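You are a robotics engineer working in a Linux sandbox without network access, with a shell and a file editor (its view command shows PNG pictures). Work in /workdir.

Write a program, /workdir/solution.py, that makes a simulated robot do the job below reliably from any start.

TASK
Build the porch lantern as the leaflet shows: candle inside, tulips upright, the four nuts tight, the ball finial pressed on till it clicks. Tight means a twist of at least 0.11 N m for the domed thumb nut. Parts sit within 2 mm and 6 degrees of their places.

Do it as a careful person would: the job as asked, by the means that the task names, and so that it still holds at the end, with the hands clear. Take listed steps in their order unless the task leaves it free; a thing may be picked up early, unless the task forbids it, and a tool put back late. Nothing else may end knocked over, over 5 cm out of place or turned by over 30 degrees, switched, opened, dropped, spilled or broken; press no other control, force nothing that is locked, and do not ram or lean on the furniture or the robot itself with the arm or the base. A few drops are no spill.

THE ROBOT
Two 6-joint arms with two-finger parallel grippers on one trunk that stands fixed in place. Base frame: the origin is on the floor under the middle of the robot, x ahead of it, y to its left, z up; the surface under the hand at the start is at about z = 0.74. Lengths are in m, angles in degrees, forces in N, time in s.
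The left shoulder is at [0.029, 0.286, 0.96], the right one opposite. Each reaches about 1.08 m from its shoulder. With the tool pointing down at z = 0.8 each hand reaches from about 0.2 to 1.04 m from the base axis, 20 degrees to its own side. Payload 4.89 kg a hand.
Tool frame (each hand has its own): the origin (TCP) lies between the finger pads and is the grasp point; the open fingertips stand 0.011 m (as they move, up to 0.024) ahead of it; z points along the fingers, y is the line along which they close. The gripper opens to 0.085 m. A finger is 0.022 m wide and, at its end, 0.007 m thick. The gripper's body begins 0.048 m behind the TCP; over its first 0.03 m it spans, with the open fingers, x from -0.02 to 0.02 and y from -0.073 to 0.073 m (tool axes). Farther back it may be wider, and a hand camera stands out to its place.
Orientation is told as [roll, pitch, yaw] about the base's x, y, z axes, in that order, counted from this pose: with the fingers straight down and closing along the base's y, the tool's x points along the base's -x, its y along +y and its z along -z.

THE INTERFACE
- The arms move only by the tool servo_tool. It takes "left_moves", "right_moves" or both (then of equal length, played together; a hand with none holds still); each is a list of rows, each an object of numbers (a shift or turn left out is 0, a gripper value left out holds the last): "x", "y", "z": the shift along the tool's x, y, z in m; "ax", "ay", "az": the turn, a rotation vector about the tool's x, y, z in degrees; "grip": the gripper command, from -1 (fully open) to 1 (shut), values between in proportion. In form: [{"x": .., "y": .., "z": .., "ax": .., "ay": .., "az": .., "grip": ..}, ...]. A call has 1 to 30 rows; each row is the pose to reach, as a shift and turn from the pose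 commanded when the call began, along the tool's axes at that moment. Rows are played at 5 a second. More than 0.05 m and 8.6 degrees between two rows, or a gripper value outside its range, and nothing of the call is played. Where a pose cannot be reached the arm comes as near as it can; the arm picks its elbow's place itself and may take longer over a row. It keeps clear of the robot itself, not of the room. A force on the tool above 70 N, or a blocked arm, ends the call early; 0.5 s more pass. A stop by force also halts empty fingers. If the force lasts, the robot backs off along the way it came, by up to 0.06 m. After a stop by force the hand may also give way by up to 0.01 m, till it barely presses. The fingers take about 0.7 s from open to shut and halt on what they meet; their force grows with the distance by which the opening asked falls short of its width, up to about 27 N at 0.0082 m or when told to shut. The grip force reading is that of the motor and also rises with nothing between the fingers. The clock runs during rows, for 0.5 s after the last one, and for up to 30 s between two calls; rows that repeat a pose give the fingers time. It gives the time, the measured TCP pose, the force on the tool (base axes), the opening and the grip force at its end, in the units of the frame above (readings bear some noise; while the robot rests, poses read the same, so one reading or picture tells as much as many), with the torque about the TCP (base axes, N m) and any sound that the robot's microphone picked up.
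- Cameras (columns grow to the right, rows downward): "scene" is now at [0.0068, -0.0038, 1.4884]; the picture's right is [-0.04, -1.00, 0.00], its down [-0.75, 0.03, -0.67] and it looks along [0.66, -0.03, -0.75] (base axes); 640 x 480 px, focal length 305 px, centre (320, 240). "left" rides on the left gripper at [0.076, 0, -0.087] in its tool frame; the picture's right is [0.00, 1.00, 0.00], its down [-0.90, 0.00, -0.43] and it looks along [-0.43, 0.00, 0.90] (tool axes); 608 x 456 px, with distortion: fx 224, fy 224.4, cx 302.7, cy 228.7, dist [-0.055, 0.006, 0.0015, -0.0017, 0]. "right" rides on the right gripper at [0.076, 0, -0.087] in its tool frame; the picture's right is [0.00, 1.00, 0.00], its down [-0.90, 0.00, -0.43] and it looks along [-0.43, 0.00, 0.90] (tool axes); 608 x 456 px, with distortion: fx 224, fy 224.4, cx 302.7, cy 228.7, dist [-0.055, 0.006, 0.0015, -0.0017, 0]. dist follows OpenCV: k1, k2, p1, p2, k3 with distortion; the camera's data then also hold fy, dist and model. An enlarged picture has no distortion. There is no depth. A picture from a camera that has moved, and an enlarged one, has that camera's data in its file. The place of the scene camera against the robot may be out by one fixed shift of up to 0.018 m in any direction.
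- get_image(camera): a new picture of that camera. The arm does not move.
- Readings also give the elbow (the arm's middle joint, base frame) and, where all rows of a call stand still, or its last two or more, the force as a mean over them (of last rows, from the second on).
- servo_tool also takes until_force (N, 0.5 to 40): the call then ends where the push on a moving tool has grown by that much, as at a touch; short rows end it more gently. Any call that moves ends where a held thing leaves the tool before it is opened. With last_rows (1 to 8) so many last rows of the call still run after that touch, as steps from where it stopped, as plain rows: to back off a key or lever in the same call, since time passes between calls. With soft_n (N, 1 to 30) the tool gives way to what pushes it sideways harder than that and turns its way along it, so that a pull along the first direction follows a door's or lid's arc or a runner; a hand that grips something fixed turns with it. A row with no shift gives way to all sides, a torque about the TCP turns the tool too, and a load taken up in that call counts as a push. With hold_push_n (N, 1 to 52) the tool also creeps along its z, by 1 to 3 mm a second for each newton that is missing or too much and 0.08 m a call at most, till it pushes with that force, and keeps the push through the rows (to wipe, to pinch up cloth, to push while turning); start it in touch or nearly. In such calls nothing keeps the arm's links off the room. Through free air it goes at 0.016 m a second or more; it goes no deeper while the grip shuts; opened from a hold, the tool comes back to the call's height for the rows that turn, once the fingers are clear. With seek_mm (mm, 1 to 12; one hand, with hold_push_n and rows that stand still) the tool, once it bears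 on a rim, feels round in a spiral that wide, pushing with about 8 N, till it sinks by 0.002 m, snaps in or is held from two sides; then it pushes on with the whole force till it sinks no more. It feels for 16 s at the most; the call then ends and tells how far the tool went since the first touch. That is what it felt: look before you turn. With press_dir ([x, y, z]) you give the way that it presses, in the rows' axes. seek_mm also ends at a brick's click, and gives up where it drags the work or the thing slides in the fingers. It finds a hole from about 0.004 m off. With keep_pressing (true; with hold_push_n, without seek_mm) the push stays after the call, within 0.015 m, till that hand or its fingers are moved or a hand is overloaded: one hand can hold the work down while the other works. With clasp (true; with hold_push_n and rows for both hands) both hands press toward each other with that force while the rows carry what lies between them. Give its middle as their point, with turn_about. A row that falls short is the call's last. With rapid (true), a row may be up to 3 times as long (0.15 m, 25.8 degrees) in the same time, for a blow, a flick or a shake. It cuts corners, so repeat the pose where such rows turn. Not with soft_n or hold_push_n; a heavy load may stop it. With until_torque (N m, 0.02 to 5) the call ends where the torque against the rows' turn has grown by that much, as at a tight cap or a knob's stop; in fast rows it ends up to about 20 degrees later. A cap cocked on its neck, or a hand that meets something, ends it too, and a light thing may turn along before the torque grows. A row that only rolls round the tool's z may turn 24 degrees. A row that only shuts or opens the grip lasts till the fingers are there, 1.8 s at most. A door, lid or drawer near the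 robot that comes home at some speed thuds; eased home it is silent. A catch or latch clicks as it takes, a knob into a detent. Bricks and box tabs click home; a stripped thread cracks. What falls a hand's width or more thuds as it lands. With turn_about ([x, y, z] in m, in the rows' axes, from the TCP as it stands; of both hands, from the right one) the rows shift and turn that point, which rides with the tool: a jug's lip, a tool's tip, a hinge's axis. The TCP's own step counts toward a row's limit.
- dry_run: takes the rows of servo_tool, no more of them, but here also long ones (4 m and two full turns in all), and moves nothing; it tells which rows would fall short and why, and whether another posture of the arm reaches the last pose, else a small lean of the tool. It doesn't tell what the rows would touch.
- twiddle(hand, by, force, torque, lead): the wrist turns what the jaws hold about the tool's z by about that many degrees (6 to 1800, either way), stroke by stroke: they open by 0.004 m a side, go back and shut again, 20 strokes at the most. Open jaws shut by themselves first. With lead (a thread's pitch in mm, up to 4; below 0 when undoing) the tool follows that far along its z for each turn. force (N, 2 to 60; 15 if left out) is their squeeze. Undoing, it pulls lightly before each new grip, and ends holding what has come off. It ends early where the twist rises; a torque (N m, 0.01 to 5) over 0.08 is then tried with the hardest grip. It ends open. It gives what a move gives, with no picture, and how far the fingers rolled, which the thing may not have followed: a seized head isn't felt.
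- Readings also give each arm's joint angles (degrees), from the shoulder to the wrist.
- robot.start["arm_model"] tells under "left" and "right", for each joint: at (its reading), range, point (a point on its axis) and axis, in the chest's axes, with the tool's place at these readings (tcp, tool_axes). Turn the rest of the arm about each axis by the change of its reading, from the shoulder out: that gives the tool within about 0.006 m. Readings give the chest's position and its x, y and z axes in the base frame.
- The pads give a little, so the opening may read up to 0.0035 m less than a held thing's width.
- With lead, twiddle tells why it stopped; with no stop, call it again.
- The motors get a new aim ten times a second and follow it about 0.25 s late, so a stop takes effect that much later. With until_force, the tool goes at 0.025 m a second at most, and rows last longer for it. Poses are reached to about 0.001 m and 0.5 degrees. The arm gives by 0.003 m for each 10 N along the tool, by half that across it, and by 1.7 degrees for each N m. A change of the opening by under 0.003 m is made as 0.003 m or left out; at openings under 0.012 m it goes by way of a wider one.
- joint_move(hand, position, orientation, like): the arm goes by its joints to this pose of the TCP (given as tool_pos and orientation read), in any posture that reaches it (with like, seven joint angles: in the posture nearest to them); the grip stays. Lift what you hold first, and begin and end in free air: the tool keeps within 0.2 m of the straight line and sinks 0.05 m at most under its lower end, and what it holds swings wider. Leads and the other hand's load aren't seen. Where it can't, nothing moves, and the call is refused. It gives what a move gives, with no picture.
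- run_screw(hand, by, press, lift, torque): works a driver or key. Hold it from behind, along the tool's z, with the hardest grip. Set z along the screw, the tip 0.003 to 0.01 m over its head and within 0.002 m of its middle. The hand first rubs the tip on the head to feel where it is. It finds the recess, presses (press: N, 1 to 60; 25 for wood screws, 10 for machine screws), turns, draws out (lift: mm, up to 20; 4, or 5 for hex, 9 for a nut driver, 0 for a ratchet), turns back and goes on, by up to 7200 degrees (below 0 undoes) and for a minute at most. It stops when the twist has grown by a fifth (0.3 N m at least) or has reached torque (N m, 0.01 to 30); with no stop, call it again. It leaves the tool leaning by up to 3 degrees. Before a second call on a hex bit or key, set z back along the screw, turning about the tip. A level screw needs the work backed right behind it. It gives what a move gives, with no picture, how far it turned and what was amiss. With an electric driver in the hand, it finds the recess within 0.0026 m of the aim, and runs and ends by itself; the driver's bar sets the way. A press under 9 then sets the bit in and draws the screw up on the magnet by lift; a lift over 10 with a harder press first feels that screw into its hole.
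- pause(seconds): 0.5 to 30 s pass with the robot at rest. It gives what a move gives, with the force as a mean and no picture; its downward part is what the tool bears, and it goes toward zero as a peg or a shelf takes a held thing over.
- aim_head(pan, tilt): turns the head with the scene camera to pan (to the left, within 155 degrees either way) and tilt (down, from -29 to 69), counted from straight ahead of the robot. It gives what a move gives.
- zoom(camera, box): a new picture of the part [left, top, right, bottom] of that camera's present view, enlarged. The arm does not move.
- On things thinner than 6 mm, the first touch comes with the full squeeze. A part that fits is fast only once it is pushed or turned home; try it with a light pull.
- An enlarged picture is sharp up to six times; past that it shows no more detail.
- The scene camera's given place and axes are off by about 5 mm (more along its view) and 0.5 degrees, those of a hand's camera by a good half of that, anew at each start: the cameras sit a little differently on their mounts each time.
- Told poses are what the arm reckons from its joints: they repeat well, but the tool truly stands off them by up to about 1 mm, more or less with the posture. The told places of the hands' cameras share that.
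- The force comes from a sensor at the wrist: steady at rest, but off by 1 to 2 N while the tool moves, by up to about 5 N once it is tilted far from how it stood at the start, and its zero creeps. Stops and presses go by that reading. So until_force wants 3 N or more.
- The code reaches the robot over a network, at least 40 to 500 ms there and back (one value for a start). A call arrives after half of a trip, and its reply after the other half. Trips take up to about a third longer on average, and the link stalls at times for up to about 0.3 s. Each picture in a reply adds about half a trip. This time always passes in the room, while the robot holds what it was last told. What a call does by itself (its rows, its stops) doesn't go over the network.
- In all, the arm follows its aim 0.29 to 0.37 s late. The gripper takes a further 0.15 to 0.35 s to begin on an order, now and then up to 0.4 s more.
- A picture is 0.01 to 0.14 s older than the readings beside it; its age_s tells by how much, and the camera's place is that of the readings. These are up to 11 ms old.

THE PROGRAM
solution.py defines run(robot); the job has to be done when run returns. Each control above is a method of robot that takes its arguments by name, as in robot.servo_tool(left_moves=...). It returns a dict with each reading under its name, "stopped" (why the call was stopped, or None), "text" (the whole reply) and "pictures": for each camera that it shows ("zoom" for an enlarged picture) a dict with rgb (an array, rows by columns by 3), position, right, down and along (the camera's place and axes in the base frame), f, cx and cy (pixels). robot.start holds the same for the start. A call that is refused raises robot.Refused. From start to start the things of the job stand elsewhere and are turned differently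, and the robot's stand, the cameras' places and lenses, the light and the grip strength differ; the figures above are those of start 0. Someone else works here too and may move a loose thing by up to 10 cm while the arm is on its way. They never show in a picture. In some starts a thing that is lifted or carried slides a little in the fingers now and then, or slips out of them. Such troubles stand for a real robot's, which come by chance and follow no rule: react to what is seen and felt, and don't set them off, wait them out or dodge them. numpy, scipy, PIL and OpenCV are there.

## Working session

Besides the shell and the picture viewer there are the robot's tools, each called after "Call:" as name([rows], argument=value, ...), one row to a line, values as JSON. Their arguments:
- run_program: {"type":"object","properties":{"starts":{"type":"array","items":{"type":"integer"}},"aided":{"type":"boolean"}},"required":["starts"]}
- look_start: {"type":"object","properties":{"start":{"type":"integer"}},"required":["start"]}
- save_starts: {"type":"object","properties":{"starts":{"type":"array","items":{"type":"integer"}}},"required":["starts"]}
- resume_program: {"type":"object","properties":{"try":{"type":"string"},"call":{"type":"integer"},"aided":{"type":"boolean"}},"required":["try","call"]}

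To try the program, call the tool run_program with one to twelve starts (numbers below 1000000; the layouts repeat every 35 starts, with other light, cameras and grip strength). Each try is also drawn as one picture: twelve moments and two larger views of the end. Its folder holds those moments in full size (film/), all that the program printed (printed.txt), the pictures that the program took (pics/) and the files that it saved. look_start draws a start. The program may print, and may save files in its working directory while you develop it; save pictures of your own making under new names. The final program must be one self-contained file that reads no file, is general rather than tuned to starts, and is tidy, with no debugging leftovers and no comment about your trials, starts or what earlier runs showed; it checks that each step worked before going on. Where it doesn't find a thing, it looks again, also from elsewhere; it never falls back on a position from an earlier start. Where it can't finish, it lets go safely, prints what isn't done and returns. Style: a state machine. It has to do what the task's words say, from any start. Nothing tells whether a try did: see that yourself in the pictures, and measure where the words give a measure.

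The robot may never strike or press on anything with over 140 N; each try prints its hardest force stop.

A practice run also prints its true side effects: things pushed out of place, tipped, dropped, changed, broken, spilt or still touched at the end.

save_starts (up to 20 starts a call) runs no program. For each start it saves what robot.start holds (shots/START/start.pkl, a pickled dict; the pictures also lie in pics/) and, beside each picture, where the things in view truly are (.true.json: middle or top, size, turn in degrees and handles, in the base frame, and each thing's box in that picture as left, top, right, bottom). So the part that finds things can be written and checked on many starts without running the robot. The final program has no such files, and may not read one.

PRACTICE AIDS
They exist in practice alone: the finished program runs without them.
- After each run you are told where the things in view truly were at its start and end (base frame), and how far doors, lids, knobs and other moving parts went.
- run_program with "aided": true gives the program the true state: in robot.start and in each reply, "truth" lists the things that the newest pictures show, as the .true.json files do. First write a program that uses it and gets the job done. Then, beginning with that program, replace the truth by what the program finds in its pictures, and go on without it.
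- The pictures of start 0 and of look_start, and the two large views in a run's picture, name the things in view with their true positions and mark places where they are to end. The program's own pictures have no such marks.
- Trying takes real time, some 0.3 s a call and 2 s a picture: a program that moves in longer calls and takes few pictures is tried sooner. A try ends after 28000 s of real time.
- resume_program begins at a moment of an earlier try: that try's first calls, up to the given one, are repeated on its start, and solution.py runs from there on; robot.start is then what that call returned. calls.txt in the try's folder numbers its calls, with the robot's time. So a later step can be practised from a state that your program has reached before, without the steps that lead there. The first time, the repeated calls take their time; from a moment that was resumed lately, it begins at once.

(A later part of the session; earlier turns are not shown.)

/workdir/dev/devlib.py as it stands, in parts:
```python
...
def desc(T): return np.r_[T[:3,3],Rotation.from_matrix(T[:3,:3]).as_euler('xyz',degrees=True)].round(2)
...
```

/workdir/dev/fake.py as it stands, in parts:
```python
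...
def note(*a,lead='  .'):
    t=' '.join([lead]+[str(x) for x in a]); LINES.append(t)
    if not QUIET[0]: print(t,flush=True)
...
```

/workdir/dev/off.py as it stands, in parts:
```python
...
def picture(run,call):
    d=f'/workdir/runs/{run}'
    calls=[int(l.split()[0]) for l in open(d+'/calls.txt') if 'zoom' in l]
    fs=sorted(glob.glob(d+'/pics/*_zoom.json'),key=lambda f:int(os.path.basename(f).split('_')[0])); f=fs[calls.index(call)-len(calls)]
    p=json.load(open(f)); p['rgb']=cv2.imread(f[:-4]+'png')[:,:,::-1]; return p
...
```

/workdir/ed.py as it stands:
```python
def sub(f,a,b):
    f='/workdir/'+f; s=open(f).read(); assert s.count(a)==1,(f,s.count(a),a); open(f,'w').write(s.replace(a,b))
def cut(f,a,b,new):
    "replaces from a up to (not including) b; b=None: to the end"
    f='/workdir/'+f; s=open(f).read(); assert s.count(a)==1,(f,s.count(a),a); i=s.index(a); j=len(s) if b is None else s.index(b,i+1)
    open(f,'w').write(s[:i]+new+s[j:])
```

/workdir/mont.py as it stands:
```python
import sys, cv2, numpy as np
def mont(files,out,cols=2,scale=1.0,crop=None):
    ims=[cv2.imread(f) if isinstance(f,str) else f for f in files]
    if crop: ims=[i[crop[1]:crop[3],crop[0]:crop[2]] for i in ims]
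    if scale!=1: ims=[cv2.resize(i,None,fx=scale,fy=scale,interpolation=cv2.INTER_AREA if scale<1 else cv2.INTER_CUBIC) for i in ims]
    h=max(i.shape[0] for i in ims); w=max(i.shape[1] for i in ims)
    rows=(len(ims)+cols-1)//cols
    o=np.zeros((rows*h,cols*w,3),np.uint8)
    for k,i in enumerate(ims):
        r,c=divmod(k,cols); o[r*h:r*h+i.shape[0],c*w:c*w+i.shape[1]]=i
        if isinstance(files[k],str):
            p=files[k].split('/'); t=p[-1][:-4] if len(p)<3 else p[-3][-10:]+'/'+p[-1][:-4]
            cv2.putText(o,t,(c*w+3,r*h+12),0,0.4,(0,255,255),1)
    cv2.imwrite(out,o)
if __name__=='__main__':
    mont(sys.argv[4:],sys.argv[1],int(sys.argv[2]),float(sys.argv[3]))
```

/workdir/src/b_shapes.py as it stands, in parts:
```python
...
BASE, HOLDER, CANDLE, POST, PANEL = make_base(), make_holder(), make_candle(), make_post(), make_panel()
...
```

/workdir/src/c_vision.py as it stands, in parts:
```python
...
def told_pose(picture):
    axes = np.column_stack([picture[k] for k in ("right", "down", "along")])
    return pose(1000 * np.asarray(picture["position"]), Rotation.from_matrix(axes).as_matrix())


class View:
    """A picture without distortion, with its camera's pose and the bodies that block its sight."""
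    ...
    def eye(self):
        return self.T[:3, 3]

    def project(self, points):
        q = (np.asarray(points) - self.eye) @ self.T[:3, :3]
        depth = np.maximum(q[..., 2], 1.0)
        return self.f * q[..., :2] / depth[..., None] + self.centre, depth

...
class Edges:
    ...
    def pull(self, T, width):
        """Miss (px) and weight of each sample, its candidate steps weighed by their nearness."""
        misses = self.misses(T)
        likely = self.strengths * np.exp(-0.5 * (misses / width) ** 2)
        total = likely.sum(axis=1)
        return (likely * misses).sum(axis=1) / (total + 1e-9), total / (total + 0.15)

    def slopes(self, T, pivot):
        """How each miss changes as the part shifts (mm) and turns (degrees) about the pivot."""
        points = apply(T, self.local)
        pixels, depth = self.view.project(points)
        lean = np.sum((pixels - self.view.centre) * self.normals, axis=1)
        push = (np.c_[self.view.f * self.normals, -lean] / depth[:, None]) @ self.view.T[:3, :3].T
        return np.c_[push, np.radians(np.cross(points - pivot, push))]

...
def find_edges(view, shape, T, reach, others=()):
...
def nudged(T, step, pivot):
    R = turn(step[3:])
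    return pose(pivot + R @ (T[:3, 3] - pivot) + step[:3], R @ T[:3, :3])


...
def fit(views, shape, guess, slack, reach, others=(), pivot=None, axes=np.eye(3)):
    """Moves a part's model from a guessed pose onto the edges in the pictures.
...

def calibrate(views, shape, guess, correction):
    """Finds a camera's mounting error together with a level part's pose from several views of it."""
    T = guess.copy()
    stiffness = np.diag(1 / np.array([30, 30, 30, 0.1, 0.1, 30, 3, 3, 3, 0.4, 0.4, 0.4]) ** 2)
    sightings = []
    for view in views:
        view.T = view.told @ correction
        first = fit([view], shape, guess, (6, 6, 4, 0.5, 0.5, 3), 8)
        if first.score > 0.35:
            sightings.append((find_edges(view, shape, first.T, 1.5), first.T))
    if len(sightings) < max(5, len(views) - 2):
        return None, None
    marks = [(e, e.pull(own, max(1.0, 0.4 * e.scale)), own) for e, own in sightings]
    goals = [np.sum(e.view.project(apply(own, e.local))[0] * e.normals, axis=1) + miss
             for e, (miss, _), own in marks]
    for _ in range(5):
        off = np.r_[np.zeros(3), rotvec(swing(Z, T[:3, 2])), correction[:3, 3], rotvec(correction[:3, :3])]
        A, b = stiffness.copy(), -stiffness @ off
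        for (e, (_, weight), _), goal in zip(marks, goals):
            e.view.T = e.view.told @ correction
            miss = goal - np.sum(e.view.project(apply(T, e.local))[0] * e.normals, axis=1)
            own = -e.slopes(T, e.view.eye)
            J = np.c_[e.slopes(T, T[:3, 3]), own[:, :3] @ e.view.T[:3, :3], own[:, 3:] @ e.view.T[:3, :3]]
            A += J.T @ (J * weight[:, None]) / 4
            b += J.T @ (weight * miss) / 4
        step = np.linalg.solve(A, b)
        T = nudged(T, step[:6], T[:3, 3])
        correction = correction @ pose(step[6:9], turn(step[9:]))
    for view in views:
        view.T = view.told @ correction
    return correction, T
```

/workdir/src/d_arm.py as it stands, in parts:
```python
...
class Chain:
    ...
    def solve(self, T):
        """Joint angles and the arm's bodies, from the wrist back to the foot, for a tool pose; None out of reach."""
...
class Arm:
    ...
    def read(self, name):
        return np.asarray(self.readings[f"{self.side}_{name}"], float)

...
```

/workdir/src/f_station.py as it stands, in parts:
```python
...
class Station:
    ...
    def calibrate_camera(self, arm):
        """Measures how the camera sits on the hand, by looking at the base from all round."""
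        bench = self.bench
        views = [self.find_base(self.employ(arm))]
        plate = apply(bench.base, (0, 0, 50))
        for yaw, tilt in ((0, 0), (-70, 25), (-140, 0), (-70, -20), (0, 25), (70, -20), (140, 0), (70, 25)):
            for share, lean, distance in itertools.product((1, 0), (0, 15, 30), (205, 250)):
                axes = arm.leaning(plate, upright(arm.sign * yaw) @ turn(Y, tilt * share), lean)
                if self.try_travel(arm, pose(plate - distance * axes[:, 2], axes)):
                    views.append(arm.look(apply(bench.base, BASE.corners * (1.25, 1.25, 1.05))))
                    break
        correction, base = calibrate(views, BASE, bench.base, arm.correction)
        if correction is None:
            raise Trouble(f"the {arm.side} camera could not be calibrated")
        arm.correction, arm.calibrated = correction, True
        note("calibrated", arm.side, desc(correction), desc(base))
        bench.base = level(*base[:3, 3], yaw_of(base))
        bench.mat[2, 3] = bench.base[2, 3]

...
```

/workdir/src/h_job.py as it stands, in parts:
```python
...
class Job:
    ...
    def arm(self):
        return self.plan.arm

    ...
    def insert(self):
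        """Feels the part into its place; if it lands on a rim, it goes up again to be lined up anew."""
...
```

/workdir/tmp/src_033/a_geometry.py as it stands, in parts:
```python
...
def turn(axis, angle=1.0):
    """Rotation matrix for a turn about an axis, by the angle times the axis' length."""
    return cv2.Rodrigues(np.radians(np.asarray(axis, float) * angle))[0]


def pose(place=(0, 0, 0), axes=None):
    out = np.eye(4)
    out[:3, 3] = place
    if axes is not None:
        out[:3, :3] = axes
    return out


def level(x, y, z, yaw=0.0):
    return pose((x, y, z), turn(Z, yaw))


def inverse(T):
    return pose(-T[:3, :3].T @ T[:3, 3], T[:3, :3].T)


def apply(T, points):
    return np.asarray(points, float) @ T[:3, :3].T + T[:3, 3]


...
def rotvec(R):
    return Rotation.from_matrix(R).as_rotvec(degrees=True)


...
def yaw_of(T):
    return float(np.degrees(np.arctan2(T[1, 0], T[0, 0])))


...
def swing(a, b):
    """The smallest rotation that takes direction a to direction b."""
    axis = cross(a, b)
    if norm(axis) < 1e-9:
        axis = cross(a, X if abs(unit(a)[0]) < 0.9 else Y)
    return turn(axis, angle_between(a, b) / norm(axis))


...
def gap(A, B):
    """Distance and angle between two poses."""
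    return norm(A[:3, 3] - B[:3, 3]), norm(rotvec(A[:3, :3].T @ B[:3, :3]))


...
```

```bash
cd /workdir; cat src/d_arm.py; ls runs/039_start101 | head -20; ls runs/039_start101/pics | head -40; head -40 runs/039_start101/calls.txt | cut -c1-150; grep -h calibrated runs/039_start101/log.txt
```

```text
# ---------------------------------------------------------------- the arms

class Trouble(Exception):
    """A step did not work out; the state machine recovers and tries again."""


DOWN = np.diag([-1.0, 1.0, -1.0])
WIDE = 85.0
DETOURS = np.random.default_rng(0).normal(0, (20, 18, 22, 22, 15, 0), (50, 6))     # offsets of the joints


def upright(yaw):
    """Tool axes with the fingers straight down."""
    return turn(Z, yaw) @ DOWN


def fingertip(opening):
    """How far the fingertips stand ahead of the TCP."""
    return float(np.sqrt(57.5 ** 2 - (opening / 2 - 5.5) ** 2)) - 33.0


def prism(half_width, section):
    return Solid([(x, y, z) for x in (-half_width, half_width) for y, z in section])


HAND = [Solid(np.r_[rectangle(20, 18, -48), rectangle(21, 38, -70),
                    circle(42, -88, count=8), circle(41, -160, count=8)]),
        box((-58, -30), (-19, 19), (-126, -81)), box((30, 75), (-8, 8), (-129, -100)),
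        box((60, 102), (-16, 16), (-124, -79))]
PLINTH = [box((-300, 160), (-600, 600), (0, 788))]
WRIST = [Solid(np.r_[circle(42, -160, count=8), circle(42, -300, count=8)])]


@lru_cache(maxsize=None)
def fingers(opening):
    """The bodies of both fingers in the tool's frame, at an opening in whole mm."""
    y, tip = opening / 2, fingertip(opening)
    ky, kz = np.interp(opening, (0, 45, 85), (57, 63, 63)), np.interp(opening, (0, 45, 85), (-67, -79, -90))
    pieces = [(11, [(y, tip), (y + 7.5, tip), (y + 7.5, tip - 38), (y, tip - 38)]),
              (8, [(y + 7, tip - 5), (y + 14.5, tip - 8), (y + 14.5, tip - 38), (y + 7, tip - 38)]),
              (14, [(y + 1, tip - 40), (y + 14, tip - 37), (y + 32, tip - 45), (y + 33, tip - 56), (y + 1, tip - 50)]),
              (20, [(y + 1, tip - 44), (y + 14, tip - 42), (20, -85), (6, -80)]),
              (14, [(y + 19, tip - 51), (y + 33, tip - 49), (ky + 7, kz + 3), (ky, kz - 8), (ky - 8, kz - 3)])]
    return [prism(half, [(side * a, b) for a, b in points]) for half, points in pieces for side in (-1, 1)]


@lru_cache(maxsize=None)
def tube(radius, start, end):
    return [Solid(np.r_[circle(radius, start, count=8), circle(radius, end, count=8)])]


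class Chain:
    """An arm's joints, and the way to reach a pose in the posture that it starts in."""

    def __init__(self, start, side):
        model, used = start["arm_model"][side], [0, 1, 3, 4, 5, 6]
        chest = pose(1000 * np.array(start["chest position"]), np.array(start["chest axes"]).T)
        self.at, self.ranges = np.array(model["at"])[used], np.array(model["range"])[used]
        self.points = apply(chest, 1000 * np.array(model["point"])[used])
        self.axes = unit(np.array(model["axis"])[used] @ chest[:3, :3].T)
        self.tool = chest @ pose(1000 * np.array(model["tcp"]), np.array(model["tool_axes"]).T)
        self.length = (self.tool[:3, 3] - self.points[4]) @ self.tool[:3, 2]
        self.roll_sense = np.sign(self.axes[5] @ self.tool[:3, 2])

    def solve(self, T):
        """Joint angles and the arm's bodies, from the wrist back to the foot, for a tool pose; None out of reach."""
        (foot, shoulder, elbow, wrist, _, _), (up, n, _, _, bend, _) = self.points, self.axes
        home = self.tool[:3, 3] - self.length * self.tool[:3, 2]
        goal = T[:3, 3] - self.length * T[:3, 2]
        aside, radius = (home - foot) @ n, norm(cross(goal - foot, up))
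        if radius < abs(aside) + 50:
            return None
        slant = np.degrees(np.arccos(aside / radius)) * np.sign(signed_angle(n, home - foot, up))
        pan = wrap(signed_angle(n, goal - foot, up) - slant)
        panned = turn(up, pan)
        goal, R = foot + panned.T @ (goal - foot), panned.T @ T[:3, :3]
        new_bend = unit(cross(n, R[:, 2])) * np.sign(cross(n, self.tool[:3, 2]) @ bend)
        knuckle = goal - ((home - wrist) @ bend) * new_bend
        upper, fore, span = (v - (v @ n) * n for v in (elbow - shoulder, wrist - elbow, knuckle - shoulder))
        cosine = (span @ span - upper @ upper - fore @ fore) / (2 * norm(upper) * norm(fore))
        if abs(cosine) > 0.97:
            return None
        was = signed_angle(upper, fore, n)
        flex = np.degrees(np.arccos(cosine)) * np.sign(was) - was
        lift = signed_angle(upper + turn(n, flex) @ fore, span, n)
        pitch = signed_angle(bend, new_bend, n)
        carried = turn(n, pitch) @ self.tool[:3, :3]
        sway = signed_angle(carried[:, 2], R[:, 2], new_bend)
        roll = signed_angle(turn(new_bend, sway) @ carried[:, 0], R[:, 0], R[:, 2]) * self.roll_sense
        senses = [1, 1, np.sign(self.axes[2] @ n), np.sign(self.axes[3] @ n), 1, 1]
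        angles = self.at + np.array([pan, lift, flex, pitch - lift - flex, sway, roll]) * senses
        angles[5] = wrap(angles[5])
        elbow = shoulder + turn(n, lift) @ upper + ((wrist - shoulder) @ n) * n
        wrist = knuckle + ((wrist - knuckle) @ n) * n
        inner = shoulder + turn(n, lift) @ upper
        links = []
        for a, b, radius, beyond in ((knuckle, goal, 44, 62), (wrist, knuckle, 44, 62), (wrist, elbow, 48, 45),
                                     (elbow, inner, 64, 52), (shoulder, inner, 65, 0), (shoulder, foot, 77, 77)):
            place = pose(foot + panned @ (a - foot), panned @ swing(Z, b - a))
            links.append((tube(radius, -beyond, round(norm(b - a))), place))
        return angles, links + [(tube(85, -400, 80), pose(foot))]

    def tool_at(self, angles):
        T = self.tool
        for point, axis, angle in zip(self.points[::-1], self.axes[::-1], (angles - self.at)[::-1]):
            R = turn(axis, angle)
            T = pose(point - R @ point, R) @ T
        return T

    def sweep(self, first, last):
        """Tool poses, one row apart, as the joints go evenly from the first angles to the last."""
        shares = np.linspace(0, 1, 25)
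        marks = [self.tool_at(first + share * (last - first)) for share in shares]
        rows = np.cumsum([1e-9] + [max(np.divide(gap(a, b), (40, 7))) + 1e-9 for a, b in zip(marks, marks[1:])])
        shares = np.interp(np.linspace(0, rows[-1], math.ceil(rows[-1]) + 1)[1:], rows, shares)
        return [self.tool_at(first + share * (last - first)) for share in shares]

    def allows(self, angles, margin=8.0):
        return bool(np.all((angles > self.ranges[:, 0] + margin) & (angles < self.ranges[:, 1] - margin))
                    and 22 < angles[4] < 158)


class Arm:
    def __init__(self, robot, readings, side):
        self.robot, self.readings, self.side = robot, readings, side
        self.sign = 1 if side == "left" else -1
        self.chain = Chain(robot.start, side)
        self.lens = lens_of(robot.start["pictures"][side])
        self.mount = inverse(self.T) @ told_pose(self.lens)
        self.correction, self.calibrated = np.eye(4), False
        self.cast = np.zeros(3, np.float32)
        self.home = None        # where it waits while the other arm works
        self.held = None        # a Thing, with its pose in the tool's frame
        self.taken = None       # that pose as it was when the part was gripped, or when it last slid
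        self.barred = []        # poses that it has lately failed to get to
        self.heard = ""

    def read(self, name):
        return np.asarray(self.readings[f"{self.side}_{name}"], float)

    @property
    def T(self):
        axes = Rotation.from_euler("xyz", self.read("orientation"), degrees=True).as_matrix() @ DOWN
        return pose(1000 * self.read("tool_pos"), axes)

    @property
    def opening(self):
        return 1000 * float(self.read("opening"))

    @property
    def force(self):
        return self.read("ft_force")

    @property
    def clicked(self):
        return "snap" in self.heard or "click" in self.heard

    def call(self, name, **arguments):
        try:
            reply = getattr(self.robot, name)(**arguments)
        except self.robot.Refused as refusal:
            raise Trouble(f"{name} was refused: {refusal}")
        self.readings.update(reply)
        self.heard += str(reply.get("heard", ""))
        return reply

    def play(self, poses, opening=None, **options):
        """Runs through tool poses, one per row. Returns why it stopped early, or None."""
        poses = list(poses)
        while poses:
            back, rows = inverse(self.T), []
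            while poses and len(rows) < 30:
                step = back @ poses[0]
                twist = rotvec(step[:3, :3])
                if rows and norm(twist) > 150:
                    break
                poses.pop(0)
                rows.append(dict(zip(("x", "y", "z", "ax", "ay", "az"), map(float, np.r_[step[:3, 3] / 1000, twist]))))
                if opening is not None:
                    rows[-1]["grip"] = float(np.clip(1 - 2 * opening / WIDE, -1, 1))
            reply = self.call("servo_tool", **{f"{self.side}_moves": rows}, **options)
            if reply["stopped"]:
                return reply["stopped"]
            if poses and not np.less(gap(self.T, poses[0]), (49.5, 8.5)).all():
                note("CUT", desc(self.T), desc(poses[0]), reply["text"][-200:])
                break
        return None

    def line(self, goal, step=30.0, start=None):
        start = self.T if start is None else start
        distance, angle = gap(start, goal)
        count = max(1, int(np.ceil(max(distance / step, angle / 7.0))))
        return [blend(start, goal, (k + 1) / count) for k in range(count)]

    def follow(self, poses):
        stop = self.play(poses)
        if stop:
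            raise Trouble(f"the {self.side} arm {stop}")

    def go(self, goal, step=30.0):
        """A straight move."""
        self.follow(self.line(goal, step) + [goal])

    def rise(self, height):
        """Goes straight up by a height, or by as much of it as the arm reaches."""
        goals = (shifted(self.T, share * height * Z) for share in (1, 0.85, 0.7, 0.55))
        self.go(next((T for T in goals if self.links(T)), shifted(self.T, 0.4 * height * Z)), 12)

    def settle(self, goal, tolerance):
        """Comes down on a pose again and again, until the readings agree with it sideways."""
        for _ in range(5):
            self.follow(self.line(shifted(goal, 3 * Z), 12.0) + [goal] * 2)
            if norm((self.T - goal)[:2, 3]) < tolerance:
                return

    def set_opening(self, opening):
        if abs(self.opening - opening) > 1.5 or self.held:
            self.play([self.T] * 3, opening)

    def shut_on(self, width):
        """Shuts the fingers: slowly up to a part's width, then with full force."""
        for opening in (width + 3, 0):
            self.play([self.T] * 3, opening)

    def parts(self, T):
        """All of the arm's bodies at a tool pose."""
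        solved = self.chain.solve(T)
        return self.hand(T, self.opening) + (solved[1] if solved else [])

    def links(self, T):
        """The bodies from wrist to elbow at a tool pose; None if the arm can't take it."""
        solved = self.chain.solve(T)
        if solved is None or not self.chain.allows(solved[0]):
            return None
        angles, links = solved
        if angles[2] > 120 and Bodies(links[:2] + [(HAND + WRIST, T)]).clearance(Bodies(links[4:]), 14, 14) < 14:
            return None
        return links[:4]

    def shuns(self, T):
        return any(distance < 70 and angle < 20 for distance, angle in (gap(T, P) for P in self.barred))

    def hand(self, T, opening):
        return [(fingers(round(opening)) + HAND + WRIST, T)]

    def fits(self, poses, obstacles, margin, droop=0.0):
        """Whether the arm keeps a margin to the obstacles at all the tool poses, even if its load slides down."""
        for T in poses:
            links = self.links(T)
            if links is None:
                return False
            drops = {0, droop} if self.held else ()
            load = [(self.held.shape.solids, shifted(T @ self.held.T, -drop * Z)) for drop in drops]
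            if Bodies(self.hand(T, self.opening) + load + links).clearance(obstacles, margin, margin) < margin:
                return False
        return True

    def perches(self, T, top, obstacles, margin, droop):
        """The poses straight over T, up to a height, at which the arm has room to swing away."""
        out, least = [], None
        for rise in np.arange(0, top - T[2, 3], 15):
            P = shifted(T, rise * Z)
            solved = self.chain.solve(P)
            if solved is None or (out and self.links(P) is None):
                break
            room = Bodies(solved[1][:4]).clearance(obstacles, 4)
            least = room - 2 if least is None else least
            if room < least:
                break
            if self.fits([P], obstacles, margin, droop):
                out.append(P)
        return out

    def crossings(self, ups, overs, height):
        """Ways from one of the first poses to one of the others: direct ones near a height, then roundabout ones."""
        nearest = lambda poses, z: int(np.argmin([abs(T[2, 3] - z) for T in poses]))
        pairs = dict.fromkeys((nearest(ups, height + extra), nearest(overs, height + extra))
                              for extra in (0, 20, 50, 90, 140, 200, 260, -60, -130, -400))
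        ends = [(ups[i], overs[j], self.chain.solve(ups[i])[0], self.chain.solve(overs[j])[0]) for i, j in pairs]
        for up, over, first, last in ends:
            yield [up] + self.chain.sweep(first, last)[:-1] + [over]
        for up, over, _, _ in ends:
            yield [up] + self.line(over, 25, up)
        for detour, (up, over, first, last) in zip(DETOURS, itertools.cycle(ends)):
            via = (first + last) / 2 + detour
            if self.chain.allows(via):
                yield [up] + self.chain.sweep(first, via) + self.chain.sweep(via, last)[:-1] + [over]

    def foothold(self, obstacles):
        """The present pose or, if the arm stands at one of its limits there, a pose close by where it doesn't."""
        T = self.T
        inward, plumb = unit((self.chain.points[1] - T[:3, 3]) * (1, 1, 0)), swing(T[:3, 2], -Z) @ T[:3, :3]
        near = (blend(shifted(T, size * way), pose(T[:3, 3] + size * way, plumb), share * size / 100)
                for size, share, way in itertools.product((3, 8, 16, 32), (0, 1), (inward, Z, -inward, -Z)))
        return T if self.links(T) else next((P for P in near if self.fits([P], obstacles, 0.5)), T)

    def route(self, goal, obstacles):
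        """A way up, across and down to a pose that keeps as clear of the obstacles as it can."""
        start, height = self.foothold(obstacles), max(self.T[2, 3], goal[2, 3])
        for margin, droop in [(14, 14)] * bool(self.held) + [(14, 0), (6, 0), (2, 0)]:
            ups, overs = (self.perches(T, height + 260, obstacles, margin, droop) for T in (start, goal))
            for way in self.crossings(ups, overs, height) if ups and overs else ():
                rise = self.line(way[0], 35, start) + way[:1] if way[0][2, 3] > start[2, 3] + 1 else []
                fall = way[-1:] + self.line(goal, 25, way[-1]) if way[-1][2, 3] > goal[2, 3] + 1 else []
                marks = itertools.chain(way, (blend(a, b, 0.5) for a, b in zip(way, way[1:])))
                if self.fits(marks, obstacles, margin, droop) and self.fits(fall, obstacles, 0.5):
                    return self.line(start) + rise + way[1:] + fall + [goal] * 3
        return None

    def travel(self, goal, obstacles):
        """Goes to a pose if there is a clear way to it, and tells whether it got there."""
        route = self.route(goal, obstacles)
        if route:
            self.follow(route)
            distance, angle = gap(self.T, goal)
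            if (distance > 2 or angle > 1.5) and distance < 30 and angle < 15:
                self.go(goal)
            if gap(self.T, goal)[0] < 4:
                return True
        note("FELL SHORT", bool(route), desc(self.T), desc(goal))
        self.barred.append(goal)
        return False

    def leaning(self, point, axes, angle):
        """The axes tipped so that the wrist comes nearer to the shoulder, for a longer reach."""
        return turn(unit(cross(Z, self.chain.points[0] - point)), angle) @ axes

    def look(self, points):
        """An enlarged picture that takes in the given points."""
        picture = zoom_on(self, self.side, self.lens, self.T @ self.mount, points)
        blockers = [(fingers(round(self.opening)) + HAND[:1], self.T, 1.5)]
        tool = pose(self.T[:3, 3], told_pose(picture)[:3, :3] @ self.mount[:3, :3].T)
        view = View(picture, tool @ self.mount, self.correction, blockers, self.cast)
        view.tool = tool
        return view


def lens_of(picture):
    return {"size": picture["rgb"].shape[1::-1], **{k: v for k, v in picture.items() if k != "rgb"}}


def zoom_on(arm, camera, lens, T, points):
    """An enlarged picture of points, by a camera at the pose T."""
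    q = apply(inverse(T), np.reshape(points, (-1, 3)))
    xy = np.clip(q[:, :2] / np.maximum(q[:, 2:], 10), -1.6, 1.6)
    k1, k2 = lens.get("dist", (0, 0))[:2]
    r2 = np.sum(xy ** 2, axis=1, keepdims=True)
    pixels = lens["f"] * xy * (1 + k1 * r2 + k2 * r2 ** 2) + (lens["cx"], lens["cy"])
    size = np.array(lens["size"], float)
    low, high = np.clip(pixels.min(axis=0), 0, size), np.clip(pixels.max(axis=0), 0, size)
    half = size * np.clip(np.max((high - low) / size), 1 / 6, 1) / 2
    middle = np.clip((low + high) / 2, half, size - half)
    edges = [int(round(v)) for v in (*(middle - half), *(middle + half))]
    return arm.call("zoom", camera=camera, box=edges)["pictures"]["zoom"]

calls.txt
ck0048_choose.pkl
ck0060_align.pkl
ck0069_insert.pkl
ck0073_choose.pkl
ck0088_align.pkl
ck0097_insert.pkl
ck0101_choose.pkl
ck0117_align.pkl
ck0127_insert.pkl
ck0133_align.pkl
ck0136_insert.pkl
ck0142_choose.pkl
ck0159_align.pkl
ck0169_insert.pkl
ck0171_align.pkl
ck0178_insert.pkl
ck0184_choose.pkl
ck0196_align.pkl
ck0206_insert.pkl
000_left.json
000_left.png
000_right.json
000_right.png
000_scene.json
000_scene.png
004_zoom.json
004_zoom.png
007_zoom.json
007_zoom.png
009_zoom.json
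009_zoom.png
012_zoom.json
012_zoom.png
014_zoom.json
014_zoom.png
017_zoom.json
017_zoom.png
020_zoom.json
020_zoom.png
022_zoom.json
022_zoom.png
025_zoom.json
025_zoom.png
027_zoom.json
027_zoom.png
031_zoom.json
031_zoom.png
033_zoom.json
033_zoom.png
037_zoom.json
037_zoom.png
040_zoom.json
040_zoom.png
043_zoom.json
043_zoom.png
045_zoom.json
045_zoom.png
048_zoom.json
048_zoom.png
1 4.4 s servo_tool
2 7.6 s servo_tool
3 7.9 s zoom
4 13.9 s servo_tool
5 14.2 s zoom
6 17.9 s servo_tool
7 18.2 s zoom
8 22.6 s servo_tool
9 22.9 s zoom
10 27.4 s servo_tool
11 27.7 s zoom
12 32.3 s servo_tool
13 32.6 s zoom
14 36.7 s servo_tool
15 37.0 s zoom
16 41.4 s servo_tool
17 41.6 s zoom
18 46.2 s servo_tool
19 46.5 s zoom
20 51.0 s servo_tool
21 51.3 s zoom
22 56.6 s servo_tool
23 56.9 s zoom
24 59.9 s servo_tool
25 60.2 s zoom
26 64.2 s servo_tool
27 69.0 s servo_tool
28 69.3 s zoom
29 73.0 s servo_tool
30 73.3 s zoom
31 77.7 s servo_tool
32 78.0 s zoom
33 82.5 s servo_tool
34 82.8 s zoom
35 87.3 s servo_tool
36 87.6 s zoom
37 91.9 s servo_tool
38 92.2 s zoom
39 96.5 s servo_tool
40 96.8 s zoom
  . calibrated left [-0.83  3.24  1.66 -0.09 -0.17  0.04] [732.21  -5.37 748.7   -0.04   0.19  86.71]
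  . calibrated right [-0.59  1.93  9.24 -0.35  0.25 -0.22] [731.02  -4.66 748.43   0.19  -0.17  -3.07]
```

```bash
cd /workdir; grep -c zoom runs/039_start101/calls.txt; ls runs/039_start101/pics/*_zoom.json | wc -l; cat runs/039_start101/pics/007_zoom.json; echo; sed -n 40,70p runs/039_start101/calls.txt | cut -c1-100 | tr '\n' ';'; echo; grep -h calibrated runs/03[4-9]*/log.txt | awk '{print $3,$4,$5,$6,$7,$8,$9,$10}' | tr -d '[]' | awk '{print $2,$3,$4,$5,$6,$7}' > tmp/cal.txt; python3 -c "
import numpy as np
a=np.loadtxt('/workdir/tmp/cal.txt'); print(a.shape,a.mean(0).round(2),a.std(0).round(2),a.min(0),a.max(0))"; cat dev/devlib.py
```

```text
259
259
{"position": [0.6681, -0.0281, 1.1669], "right": [-0.0089, 0.9999, 0.0013], "down": [0.9025, 0.0074, 0.4306], "along": [0.4305, 0.0051, -0.9025], "f": 369.3, "cx": 300.8, "cy": 414.9, "age_s": 0.045}
40 96.8 s zoom;41 101.4 s servo_tool;42 101.6 s zoom;43 106.3 s servo_tool;44 106.6 s zoom;45 111.9 s servo_tool;46 112.2 s zoom;47 115.1 s servo_tool;48 115.4 s zoom;49 149.3 s servo_tool;50 149.6 s zoom;51 152.2 s servo_tool;52 157.5 s servo_tool;53 157.8 s zoom;54 160.2 s servo_tool;55 164.2 s servo_tool;56 166.1 s servo_tool;57 168.6 s servo_tool;58 170.4 s servo_tool;59 170.7 s zoom;60 176.9 s servo_tool;61 177.2 s zoom;62 177.7 s zoom;63 179.7 s servo_tool;64 183.2 s servo_tool;65 183.5 s zoom;66 183.9 s zoom;67 186.1 s servo_tool;68 187.7 s servo_tool;69 189.2 s servo_tool;70 191.9 s servo_tool;
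(82, 6) [-0.1  -0.13  0.49 -0.01  0.01 -0.02] [2.02 1.91 3.49 0.19 0.15 0.18] [-5.31 -4.74 -6.49 -0.51 -0.26 -0.39] [4.62 3.83 9.24 0.54 0.35 0.58]
import warnings; warnings.simplefilter('ignore')
import pickle,time as _time,copyreg,io,base64,zlib,traceback
_SH={s.name:s for s in (BASE,HOLDER,CANDLE,POST,PANEL,FRAME,NUT,ROOF,FINIAL,MAT,LEAFLET)}
class _P(pickle.Pickler):
    def persistent_id(self,o):
        if isinstance(o,Shape) and _SH.get(o.name) is o: return ('shape',o.name)
        if isinstance(o,list) and o and isinstance(o[0],Solid):
            for k,v in STANDS.items():
                if v is o: return ('stand',k.name)
        if o is _ROBOT[0] and o is not None: return ('robot',)
        if isinstance(o,type) and globals().get(o.__name__) is o: return ('cls',o.__name__)
        if isinstance(o,View): return ('view',{k:(v if k!='cache' else {}) for k,v in o.__dict__.items()})
        if isinstance(o,np.ndarray) and o.dtype==np.uint8 and o.ndim==3: return ('img',cv2.imencode('.jpg',o,[1,98,cv2.IMWRITE_JPEG_SAMPLING_FACTOR,cv2.IMWRITE_JPEG_SAMPLING_FACTOR_444])[1].tobytes() if _KEEP[0] else o.shape)
class _U(pickle.Unpickler):
    def persistent_load(self,p):
        if p[0]=='shape': return _SH[p[1]]
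        if p[0]=='stand': return STANDS[_SH[p[1]]]
        if p[0]=='robot': return _ROBOT[0]
        if p[0]=='cls': return globals()[p[1]]
        if p[0]=='img': return cv2.imdecode(np.frombuffer(p[1],np.uint8),1) if isinstance(p[1],bytes) else np.zeros(p[1],np.uint8)
        if p[0]=='view':
            v=View.__new__(View); v.cast=np.zeros(3,np.float32); v.__dict__.update(p[1]); return v
_ROBOT=[None]; _KEEP=[True]
def dump(o,name,images=True):
    _KEEP[0]=images
    with open(name,'wb') as f: _P(f).dump(o)
def load(name): return _U(open(name,'rb') if isinstance(name,str) else io.BytesIO(name)).load()
def desc(T): return np.r_[T[:3,3],Rotation.from_matrix(T[:3,:3]).as_euler('xyz',degrees=True)].round(2)
np.set_printoptions(precision=2,suppress=True,linewidth=200)
_LOG=[]
def note(*a,lead='  .'):
    text=' '.join([lead]+[str(round(float(x),2) if isinstance(x,float) else (tuple(round(float(v),2) for v in x) if isinstance(x,tuple) else x)) for x in a])
    if _ROBOT[0] is None: print(text); return
    with open('log.txt','a') as f: f.write(text+'\n')
def log(text):
    note(text,lead='#')
    if _ROBOT[0] is not None and not text.startswith(('found','fitted','the nut stands')): print(text[:150])
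_N=[0]; _KEPT=[]
def keep(views,items,others=()):
    if _ROBOT[0] is None: return
    for v in views:
        im=v.rgb[:,:,::-1].copy()
        for sh,T in items:
            for p in outline(v,sh,T,others)[1]: cv2.circle(im,(int(round(p[0]*16)),int(round(p[1]*16))),12,(255,0,255),-1,cv2.LINE_AA,4)
        cv2.imwrite(f'k{_N[0]:03d}_{items[0][0].name}.jpg',im); dump((v,items,others),f'k{_N[0]:03d}.pkl'); _N[0]+=1
class Counting:
    def __init__(s,r): s.r=r; s.start=r.start; s.Refused=r.Refused; s.n=0; s.last={}
    def __getattr__(s,name):
        f=getattr(s.r,name)
        def g(**k):
            s.n+=1; out=f(**k); s.last=out
            extra={k:v for k,v in out.items() if not k.startswith(('left','right','chest','head','text','truth','pictures','time','stopped','fingers rolled','strokes')) and 'times' not in k}
            if extra: note('EXTRA',name,extra)
            return out
        return g
def drive(robot,until=None,ckpt=None,patch=None):
    robot=Counting(robot); _ROBOT[0]=robot
    if ckpt:
        job,name,robot.n,_N[0]=load(zlib.decompress(base64.b64decode(ckpt))); state=getattr(job,name)
        if patch: patch(job)
    else: job=Job(robot); state=job.survey
    while state:
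        note(f'[{robot.n} t={job.station.readings["time"]:.0f} k{_N[0]}] {state.__name__}',job.slot.shape.name if job.slot else '',job.plan.arm.side if job.plan else '',lead='')
        if state.__name__ in('choose','align','insert','tighten','run_down','press','set_down','recover'): 
            job.station.readings.pop('pictures',None); job.station.readings.pop('truth',None)
            dump((job,state.__name__,robot.n,_N[0]),f'ck{robot.n:04d}_{state.__name__}.pkl',False)
        if until and until(job,state): break
        try: state=job.advance(state) if hasattr(job,'advance') else state()
        except Trouble as e: log(f'TROUBLE {e}'); break
    return job
def revive(robot):
    robot=Counting(robot); _ROBOT[0]=robot
    job,name,robot.n,_N[0]=load(zlib.decompress(base64.b64decode(CKPT))); return job
```

```bash
cd /workdir; cat > dev/z1.py <<'EOF'
exec(open("/workdir/dev/off.py").read())
run='039_start101'
for calls,side in (([28,30,32,34,36,38,40,42,44],'right'),([5,7,9,11,13,15,17,19,21],'left')):
    views=[View(picture(run,c)) for c in calls]
    guess=level(731,-4.7,748.5,-3.07)
    r=fit(views[:1],BASE,guess,(8,8,6,.1,.1,5),8); print('first',desc(r.T),r.score)
    corr=np.eye(4); T=r.T
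    for p in range(3):
        for v in views:
            v.T=v.told@corr; f=fit([v],BASE,T,(6,6,4,.5,.5,3),8); print('   ',desc(f.T),round(f.score,2),f.count, round(v.f))
        corr,T=calibrate(views,BASE,T,corr)
        print(side,p,desc(corr),desc(T))
EOF
cd dev; OMP_NUM_THREADS=1 python3 z1.py
```

```text
first [723.31  -5.16 756.6   -0.03   0.02  -3.44] 0.8994254719985081
    [723.22  -5.25 756.94  -0.14   0.08  -3.48] 0.9 256 368
    [723.11  -5.35 756.6   -0.01  -0.07  -3.42] 0.92 276 579
    [727.66 -10.62 758.11  -0.05   0.01  -3.46] 0.94 257 496
    [732.53 -10.46 756.86  -0.14  -0.87  -3.44] 0.52 274 460
    [728.07 -14.89 752.9   -0.04   0.04  -3.43] 0.91 316 470
    [724.98  -6.39 758.2   -0.12  -0.08  -3.51] 0.92 254 580
    [727.9    4.35 753.67  -0.06  -0.18  -3.37] 0.89 331 453
    [738.3   -0.27 757.51  -0.41  -1.93  -3.4 ] 0.74 274 456
    [730.22  -1.23 759.49  -0.2   -0.21  -3.49] 0.92 260 472
right 0 [-0.16  2.68  9.32 -0.24  0.04 -0.26] [731.16  -5.41 749.21  -0.05  -0.25  -3.17]
    [731.29  -5.69 749.87  -0.19  -0.17  -3.23] 0.9 256 368
    [730.99  -5.61 749.68  -0.07  -0.32  -3.17] 0.92 276 579
    [731.34  -5.49 749.76   0.13  -0.07  -3.17] 0.94 257 496
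    [731.85  -5.43 749.65  -0.11   0.1   -3.24] 0.93 274 460
    [731.76  -5.79 749.01   0.14  -0.18  -3.22] 0.91 315 470
    [731.28  -5.39 749.91  -0.12  -0.35  -3.28] 0.92 254 580
    [730.92  -4.94 749.71  -0.34  -0.15  -3.16] 0.89 331 453
    [731.61  -5.01 749.85  -0.4    0.08  -3.26] 0.94 274 456
    [731.47  -5.28 750.02  -0.4   -0.35  -3.24] 0.92 260 472
right 1 [ 0.57  4.34 10.22  0.02 -0.07 -0.16] [731.45  -5.34 749.2   -0.16  -0.07  -3.36]
    [731.38  -5.54 749.5   -0.28   0.08  -3.37] 0.9 256 368
    [731.33  -5.44 749.22  -0.15  -0.06  -3.31] 0.92 276 579
    [731.35  -5.25 749.21  -0.12  -0.07  -3.33] 0.94 257 496
    [731.46  -5.38 749.25  -0.22  -0.13  -3.37] 0.93 274 460
    [731.68  -5.3  748.78  -0.11  -0.11  -3.37] 0.91 316 470
    [731.5   -5.16 749.39  -0.23  -0.09  -3.37] 0.92 254 580
    [731.32  -5.35 749.44  -0.15  -0.04  -3.32] 0.89 331 453
    [731.47  -5.41 749.45  -0.19  -0.07  -3.39] 0.94 274 456
    [731.65  -5.37 749.41  -0.22  -0.14  -3.33] 0.92 260 472
right 2 [ 0.57  4.33 10.22  0.02 -0.08 -0.16] [731.45  -5.34 749.2   -0.16  -0.07  -3.36]
first [728.01  -3.2  748.47  -0.02   0.06  -3.12] 0.9123623714947299
    [727.83  -3.27 748.84  -0.09   0.22  -3.11] 0.92 255 369
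    [728.27  -3.19 748.59  -0.03   0.05  -3.1 ] 0.93 275 582
    [733.23  -0.08 750.18  -0.07  -0.11  -3.11] 0.93 263 470
    [737.58  -3.9  748.86  -0.27  -0.22  -3.21] 0.94 274 456
    [733.12  -0.79 747.54  -0.08  -0.06  -3.05] 0.89 331 454
    [728.29  -2.73 749.68   0.03   0.05  -3.17] 0.95 257 600
    [729.85  -8.31 746.18  -0.14  -0.01  -3.11] 0.92 314 472
    [735.34  -9.93 748.37  -0.43  -0.12  -3.14] 0.94 274 461
    [729.41  -8.84 750.87  -0.24   0.15  -3.24] 0.94 258 494
left 0 [-0.99  3.79  1.26 -0.12 -0.18  0.03] [732.91  -5.27 749.32  -0.2   -0.06  -3.23]
    [732.74  -5.45 749.42  -0.24   0.09  -3.21] 0.92 256 369
    [732.96  -5.22 749.26  -0.18  -0.08  -3.2 ] 0.93 275 582
    [733.08  -5.18 749.48  -0.24  -0.01  -3.19] 0.93 263 470
    [732.69  -5.35 749.49  -0.25  -0.04  -3.3 ] 0.94 274 456
    [732.69  -5.44 749.67  -0.25  -0.02  -3.2 ] 0.89 331 454
    [732.98  -4.9  749.63  -0.13  -0.09  -3.22] 0.95 257 600
    [733.13  -5.08 748.41  -0.09  -0.14  -3.26] 0.91 314 472
    [733.06  -5.38 749.06  -0.25  -0.11  -3.23] 0.94 274 461
    [732.89  -5.3  749.53  -0.18  -0.05  -3.26] 0.94 258 494
left 1 [-0.99  3.79  1.26 -0.12 -0.18  0.02] [732.91  -5.27 749.32  -0.21  -0.06  -3.23]
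    [732.74  -5.45 749.42  -0.24   0.09  -3.21] 0.92 256 369
    [732.96  -5.22 749.26  -0.18  -0.08  -3.19] 0.93 275 582
    [733.08  -5.19 749.47  -0.25  -0.01  -3.19] 0.93 263 470
    [732.69  -5.35 749.49  -0.25  -0.04  -3.3 ] 0.94 274 456
    [732.69  -5.45 749.67  -0.25  -0.01  -3.19] 0.89 331 454
    [732.98  -4.9  749.63  -0.13  -0.09  -3.22] 0.95 257 600
    [733.13  -5.08 748.41  -0.09  -0.14  -3.26] 0.91 314 472
    [733.06  -5.38 749.05  -0.25  -0.12  -3.23] 0.94 274 461
    [732.89  -5.3  749.53  -0.19  -0.05  -3.26] 0.94 258 494
left 2 [-0.99  3.79  1.26 -0.12 -0.18  0.02] [732.91  -5.27 749.32  -0.21  -0.06  -3.23]
```

```bash
cd /workdir; cat > tmp/p.py <<'EOF'
import sys; sys.path.insert(0,'/workdir')
from ed import *
cut('src/c_vision.py','def calibrate(views, shape, guess, correction):',None,'''def calibrate(views, shape, guess, correction):
    """Improves on a camera's mounting error together with a level part's pose, from several views of it.

    Returns both, and in how many of the views the part was clearly seen.
    """
    T, marks = guess.copy(), []
    stiffness = np.diag(1 / np.array([30, 30, 30, 0.1, 0.1, 30, 3, 3, 5, 0.4, 0.4, 0.4]) ** 2)
    for view in views:
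        view.T = view.told @ correction
    fits = [fit([view], shape, guess, (6, 6, 4, 0.5, 0.5, 3), 8) for view in views]
    least = max(0.35, 0.85 * float(np.median([own.score for own in fits])))
    for view, own in zip(views, fits):
        if own.score > least:
            e = find_edges(view, shape, own.T, 1.5)
            miss, weight = e.pull(own.T, max(1.0, 0.4 * e.scale))
            marks.append((e, weight, np.sum(view.project(apply(own.T, e.local))[0] * e.normals, axis=1) + miss))
    for _ in range(5):
        off = np.r_[np.zeros(3), rotvec(swing(Z, T[:3, 2])), correction[:3, 3], rotvec(correction[:3, :3])]
        A, b = stiffness.copy(), -stiffness @ off
        for e, weight, goal in marks:
            e.view.T = e.view.told @ correction
            miss = goal - np.sum(e.view.project(apply(T, e.local))[0] * e.normals, axis=1)
            own = -e.slopes(T, e.view.eye)
            J = np.c_[e.slopes(T, T[:3, 3]), own[:, :3] @ e.view.T[:3, :3], own[:, 3:] @ e.view.T[:3, :3]]
            A += J.T @ (J * weight[:, None]) / 4
            b += J.T @ (weight * miss) / 4
        step = np.linalg.solve(A, b)
        T = nudged(T, step[:6], T[:3, 3])
        correction = correction @ pose(step[6:9], turn(step[9:]))
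    for view in views:
        view.T = view.told @ correction
    return correction, T, len(marks)
''')
sub('src/f_station.py','''        correction, base = calibrate(views, BASE, bench.base, arm.correction)
        if correction is None:
            raise Trouble''','''        correction, base = arm.correction, bench.base
        for _ in range(3):
            correction, base, seen = calibrate(views, BASE, base, correction)
        if seen < max(5, len(views) - 3):
            raise Trouble''')
sub('src/f_station.py','''note("calibrated", arm.side, desc(correction), desc(base))''','''note("calibrated", arm.side, desc(correction), desc(base), seen, len(views))''')
EOF
python3 tmp/p.py
cat > dev/z2.py <<'EOF'
exec(open("/workdir/dev/off.py").read())
import time
rng=np.random.default_rng(int(sys.argv[1]))
run='039_start101'
for calls,side in (([28,30,32,34,36,38,40,42,44],'right'),([5,7,9,11,13,15,17,19,21],'left')):
    pics=[picture(run,c) for c in calls]
    views=[View(p) for p in pics]; corr=np.eye(4)
    T=fit(views[:1],BASE,level(731,-4.7,748.5,-3.07),(8,8,6,.1,.1,5),8).T
    for p in range(3): corr,T,n=calibrate(views,BASE,T,corr)
    print(side,desc(corr),desc(T),n); ref,refT=corr,T
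    for k in range(10):
        err=pose(rng.normal(0,(4.5,4.5,8)),turn(rng.normal(0,.35,3)))
        views=[View(p,told_pose(p)@ref@inverse(err)) for p in pics]
        guess=views[0].told@inverse(told_pose(pics[0])@ref)@refT
        guess=level(*guess[:3,3],yaw_of(guess))
        corr,T=np.eye(4),guess; out=[]; t=time.time()
        for p in range(3):
            corr,T,n=calibrate(views,BASE,T,corr); out.append((n,round(gap(corr,err)[0],2)))
        print('  ',desc(err),out,round(time.time()-t,1))
EOF
cd dev; OMP_NUM_THREADS=1 python3 z2.py 0; grep -h "measure panel" ../runs/03[5-9]*/log.txt | awk '{print $(NF-2)}' | python3 -c "
import sys,numpy as np
a=np.array([float(x) for x in sys.stdin]); print(len(a),np.percentile(a,[1,3,5,10,25,50,75]))"
```

```text
right [ 0.57  4.33 10.24  0.02 -0.08 -0.16] [731.45  -5.34 749.19  -0.16  -0.06  -3.36] 9
   [ 0.57 -0.59  5.12  0.04 -0.19  0.13] [(9, 0.05), (9, 0.06), (9, 0.06)] 0.8
   [ 5.87  4.26 -5.63 -0.44 -0.22  0.02] [(9, 0.09), (9, 0.08), (9, 0.09)] 0.7
   [-10.46  -0.98  -9.97  -0.26  -0.19  -0.11] [(7, 0.24), (9, 0.11), (9, 0.11)] 0.7
   [ 1.85  4.69 -1.03  0.48 -0.23  0.12] [(9, 0.08), (9, 0.07), (9, 0.07)] 0.7
   [ 4.07  0.42 -5.95 -0.32 -0.16  0.08] [(9, 0.09), (9, 0.08), (9, 0.08)] 1.0
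   [-4.54 -0.94 -1.27  0.19  0.07  0.12] [(9, 0.05), (9, 0.04), (9, 0.04)] 1.0
   [-2.94 -0.58  6.27  0.52 -0.44  0.53] [(9, 0.11), (9, 0.1), (9, 0.1)] 0.7
   [ 6.06  3.52  2.12 -0.11  0.51  0.69] [(7, 0.54), (9, 0.08), (9, 0.07)] 0.8
   [ 8.11  5.92  2.86 -0.42 -0.    0.23] [(6, 6.94), (9, 0.1), (9, 0.1)] 1.0
   [-5.8   1.78  3.44  0.24 -0.41 -0.23] [(7, 0.16), (9, 0.02), (9, 0.03)] 1.0
left [-0.99  3.79  1.26 -0.12 -0.18  0.02] [732.91  -5.27 749.31  -0.21  -0.06  -3.23] 9
   [-1.96 -5.26 13.91 -0.17  0.12 -0.09] [(9, 0.1), (9, 0.1), (9, 0.1)] 1.1
   [ 7.13  5.94  5.07 -0.77  0.02  0.24] [(7, 10.89), (5, 1.01), (9, 0.08)] 0.9
   [ 4.52 -2.78 14.58 -0.46 -0.23  0.33] [(7, 0.24), (9, 0.11), (9, 0.11)] 1.0
   [ 0.22  9.01  1.51 -0.22 -0.13 -0.38] [(6, 0.28), (9, 0.05), (9, 0.05)] 1.0
   [-5.75  2.84  4.65  0.45 -0.27  0.59] [(8, 0.08), (9, 0.05), (9, 0.05)] 1.0
   [-1.29  7.08 -3.46 -0.26  0.09  0.36] [(9, 0.03), (9, 0.02), (9, 0.02)] 1.0
   [  0.72  -2.63 -10.73  -0.49   0.18   0.35] [(9, 0.07), (9, 0.07), (9, 0.07)] 1.0
   [-0.74 -4.83  6.98 -0.45 -0.25  0.22] [(9, 0.08), (9, 0.09), (9, 0.08)] 0.8
   [-10.13   1.74  -4.65   0.04  -0.03   0.07] [(7, 0.57), (9, 0.1), (9, 0.09)] 0.7
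   [ 3.12 -3.41 11.37  0.26  0.29  0.41] [(9, 0.05), (9, 0.04), (9, 0.04)] 0.7
313 [0.2512 0.2736 0.796  0.842  0.89   0.94   0.97  ]
```

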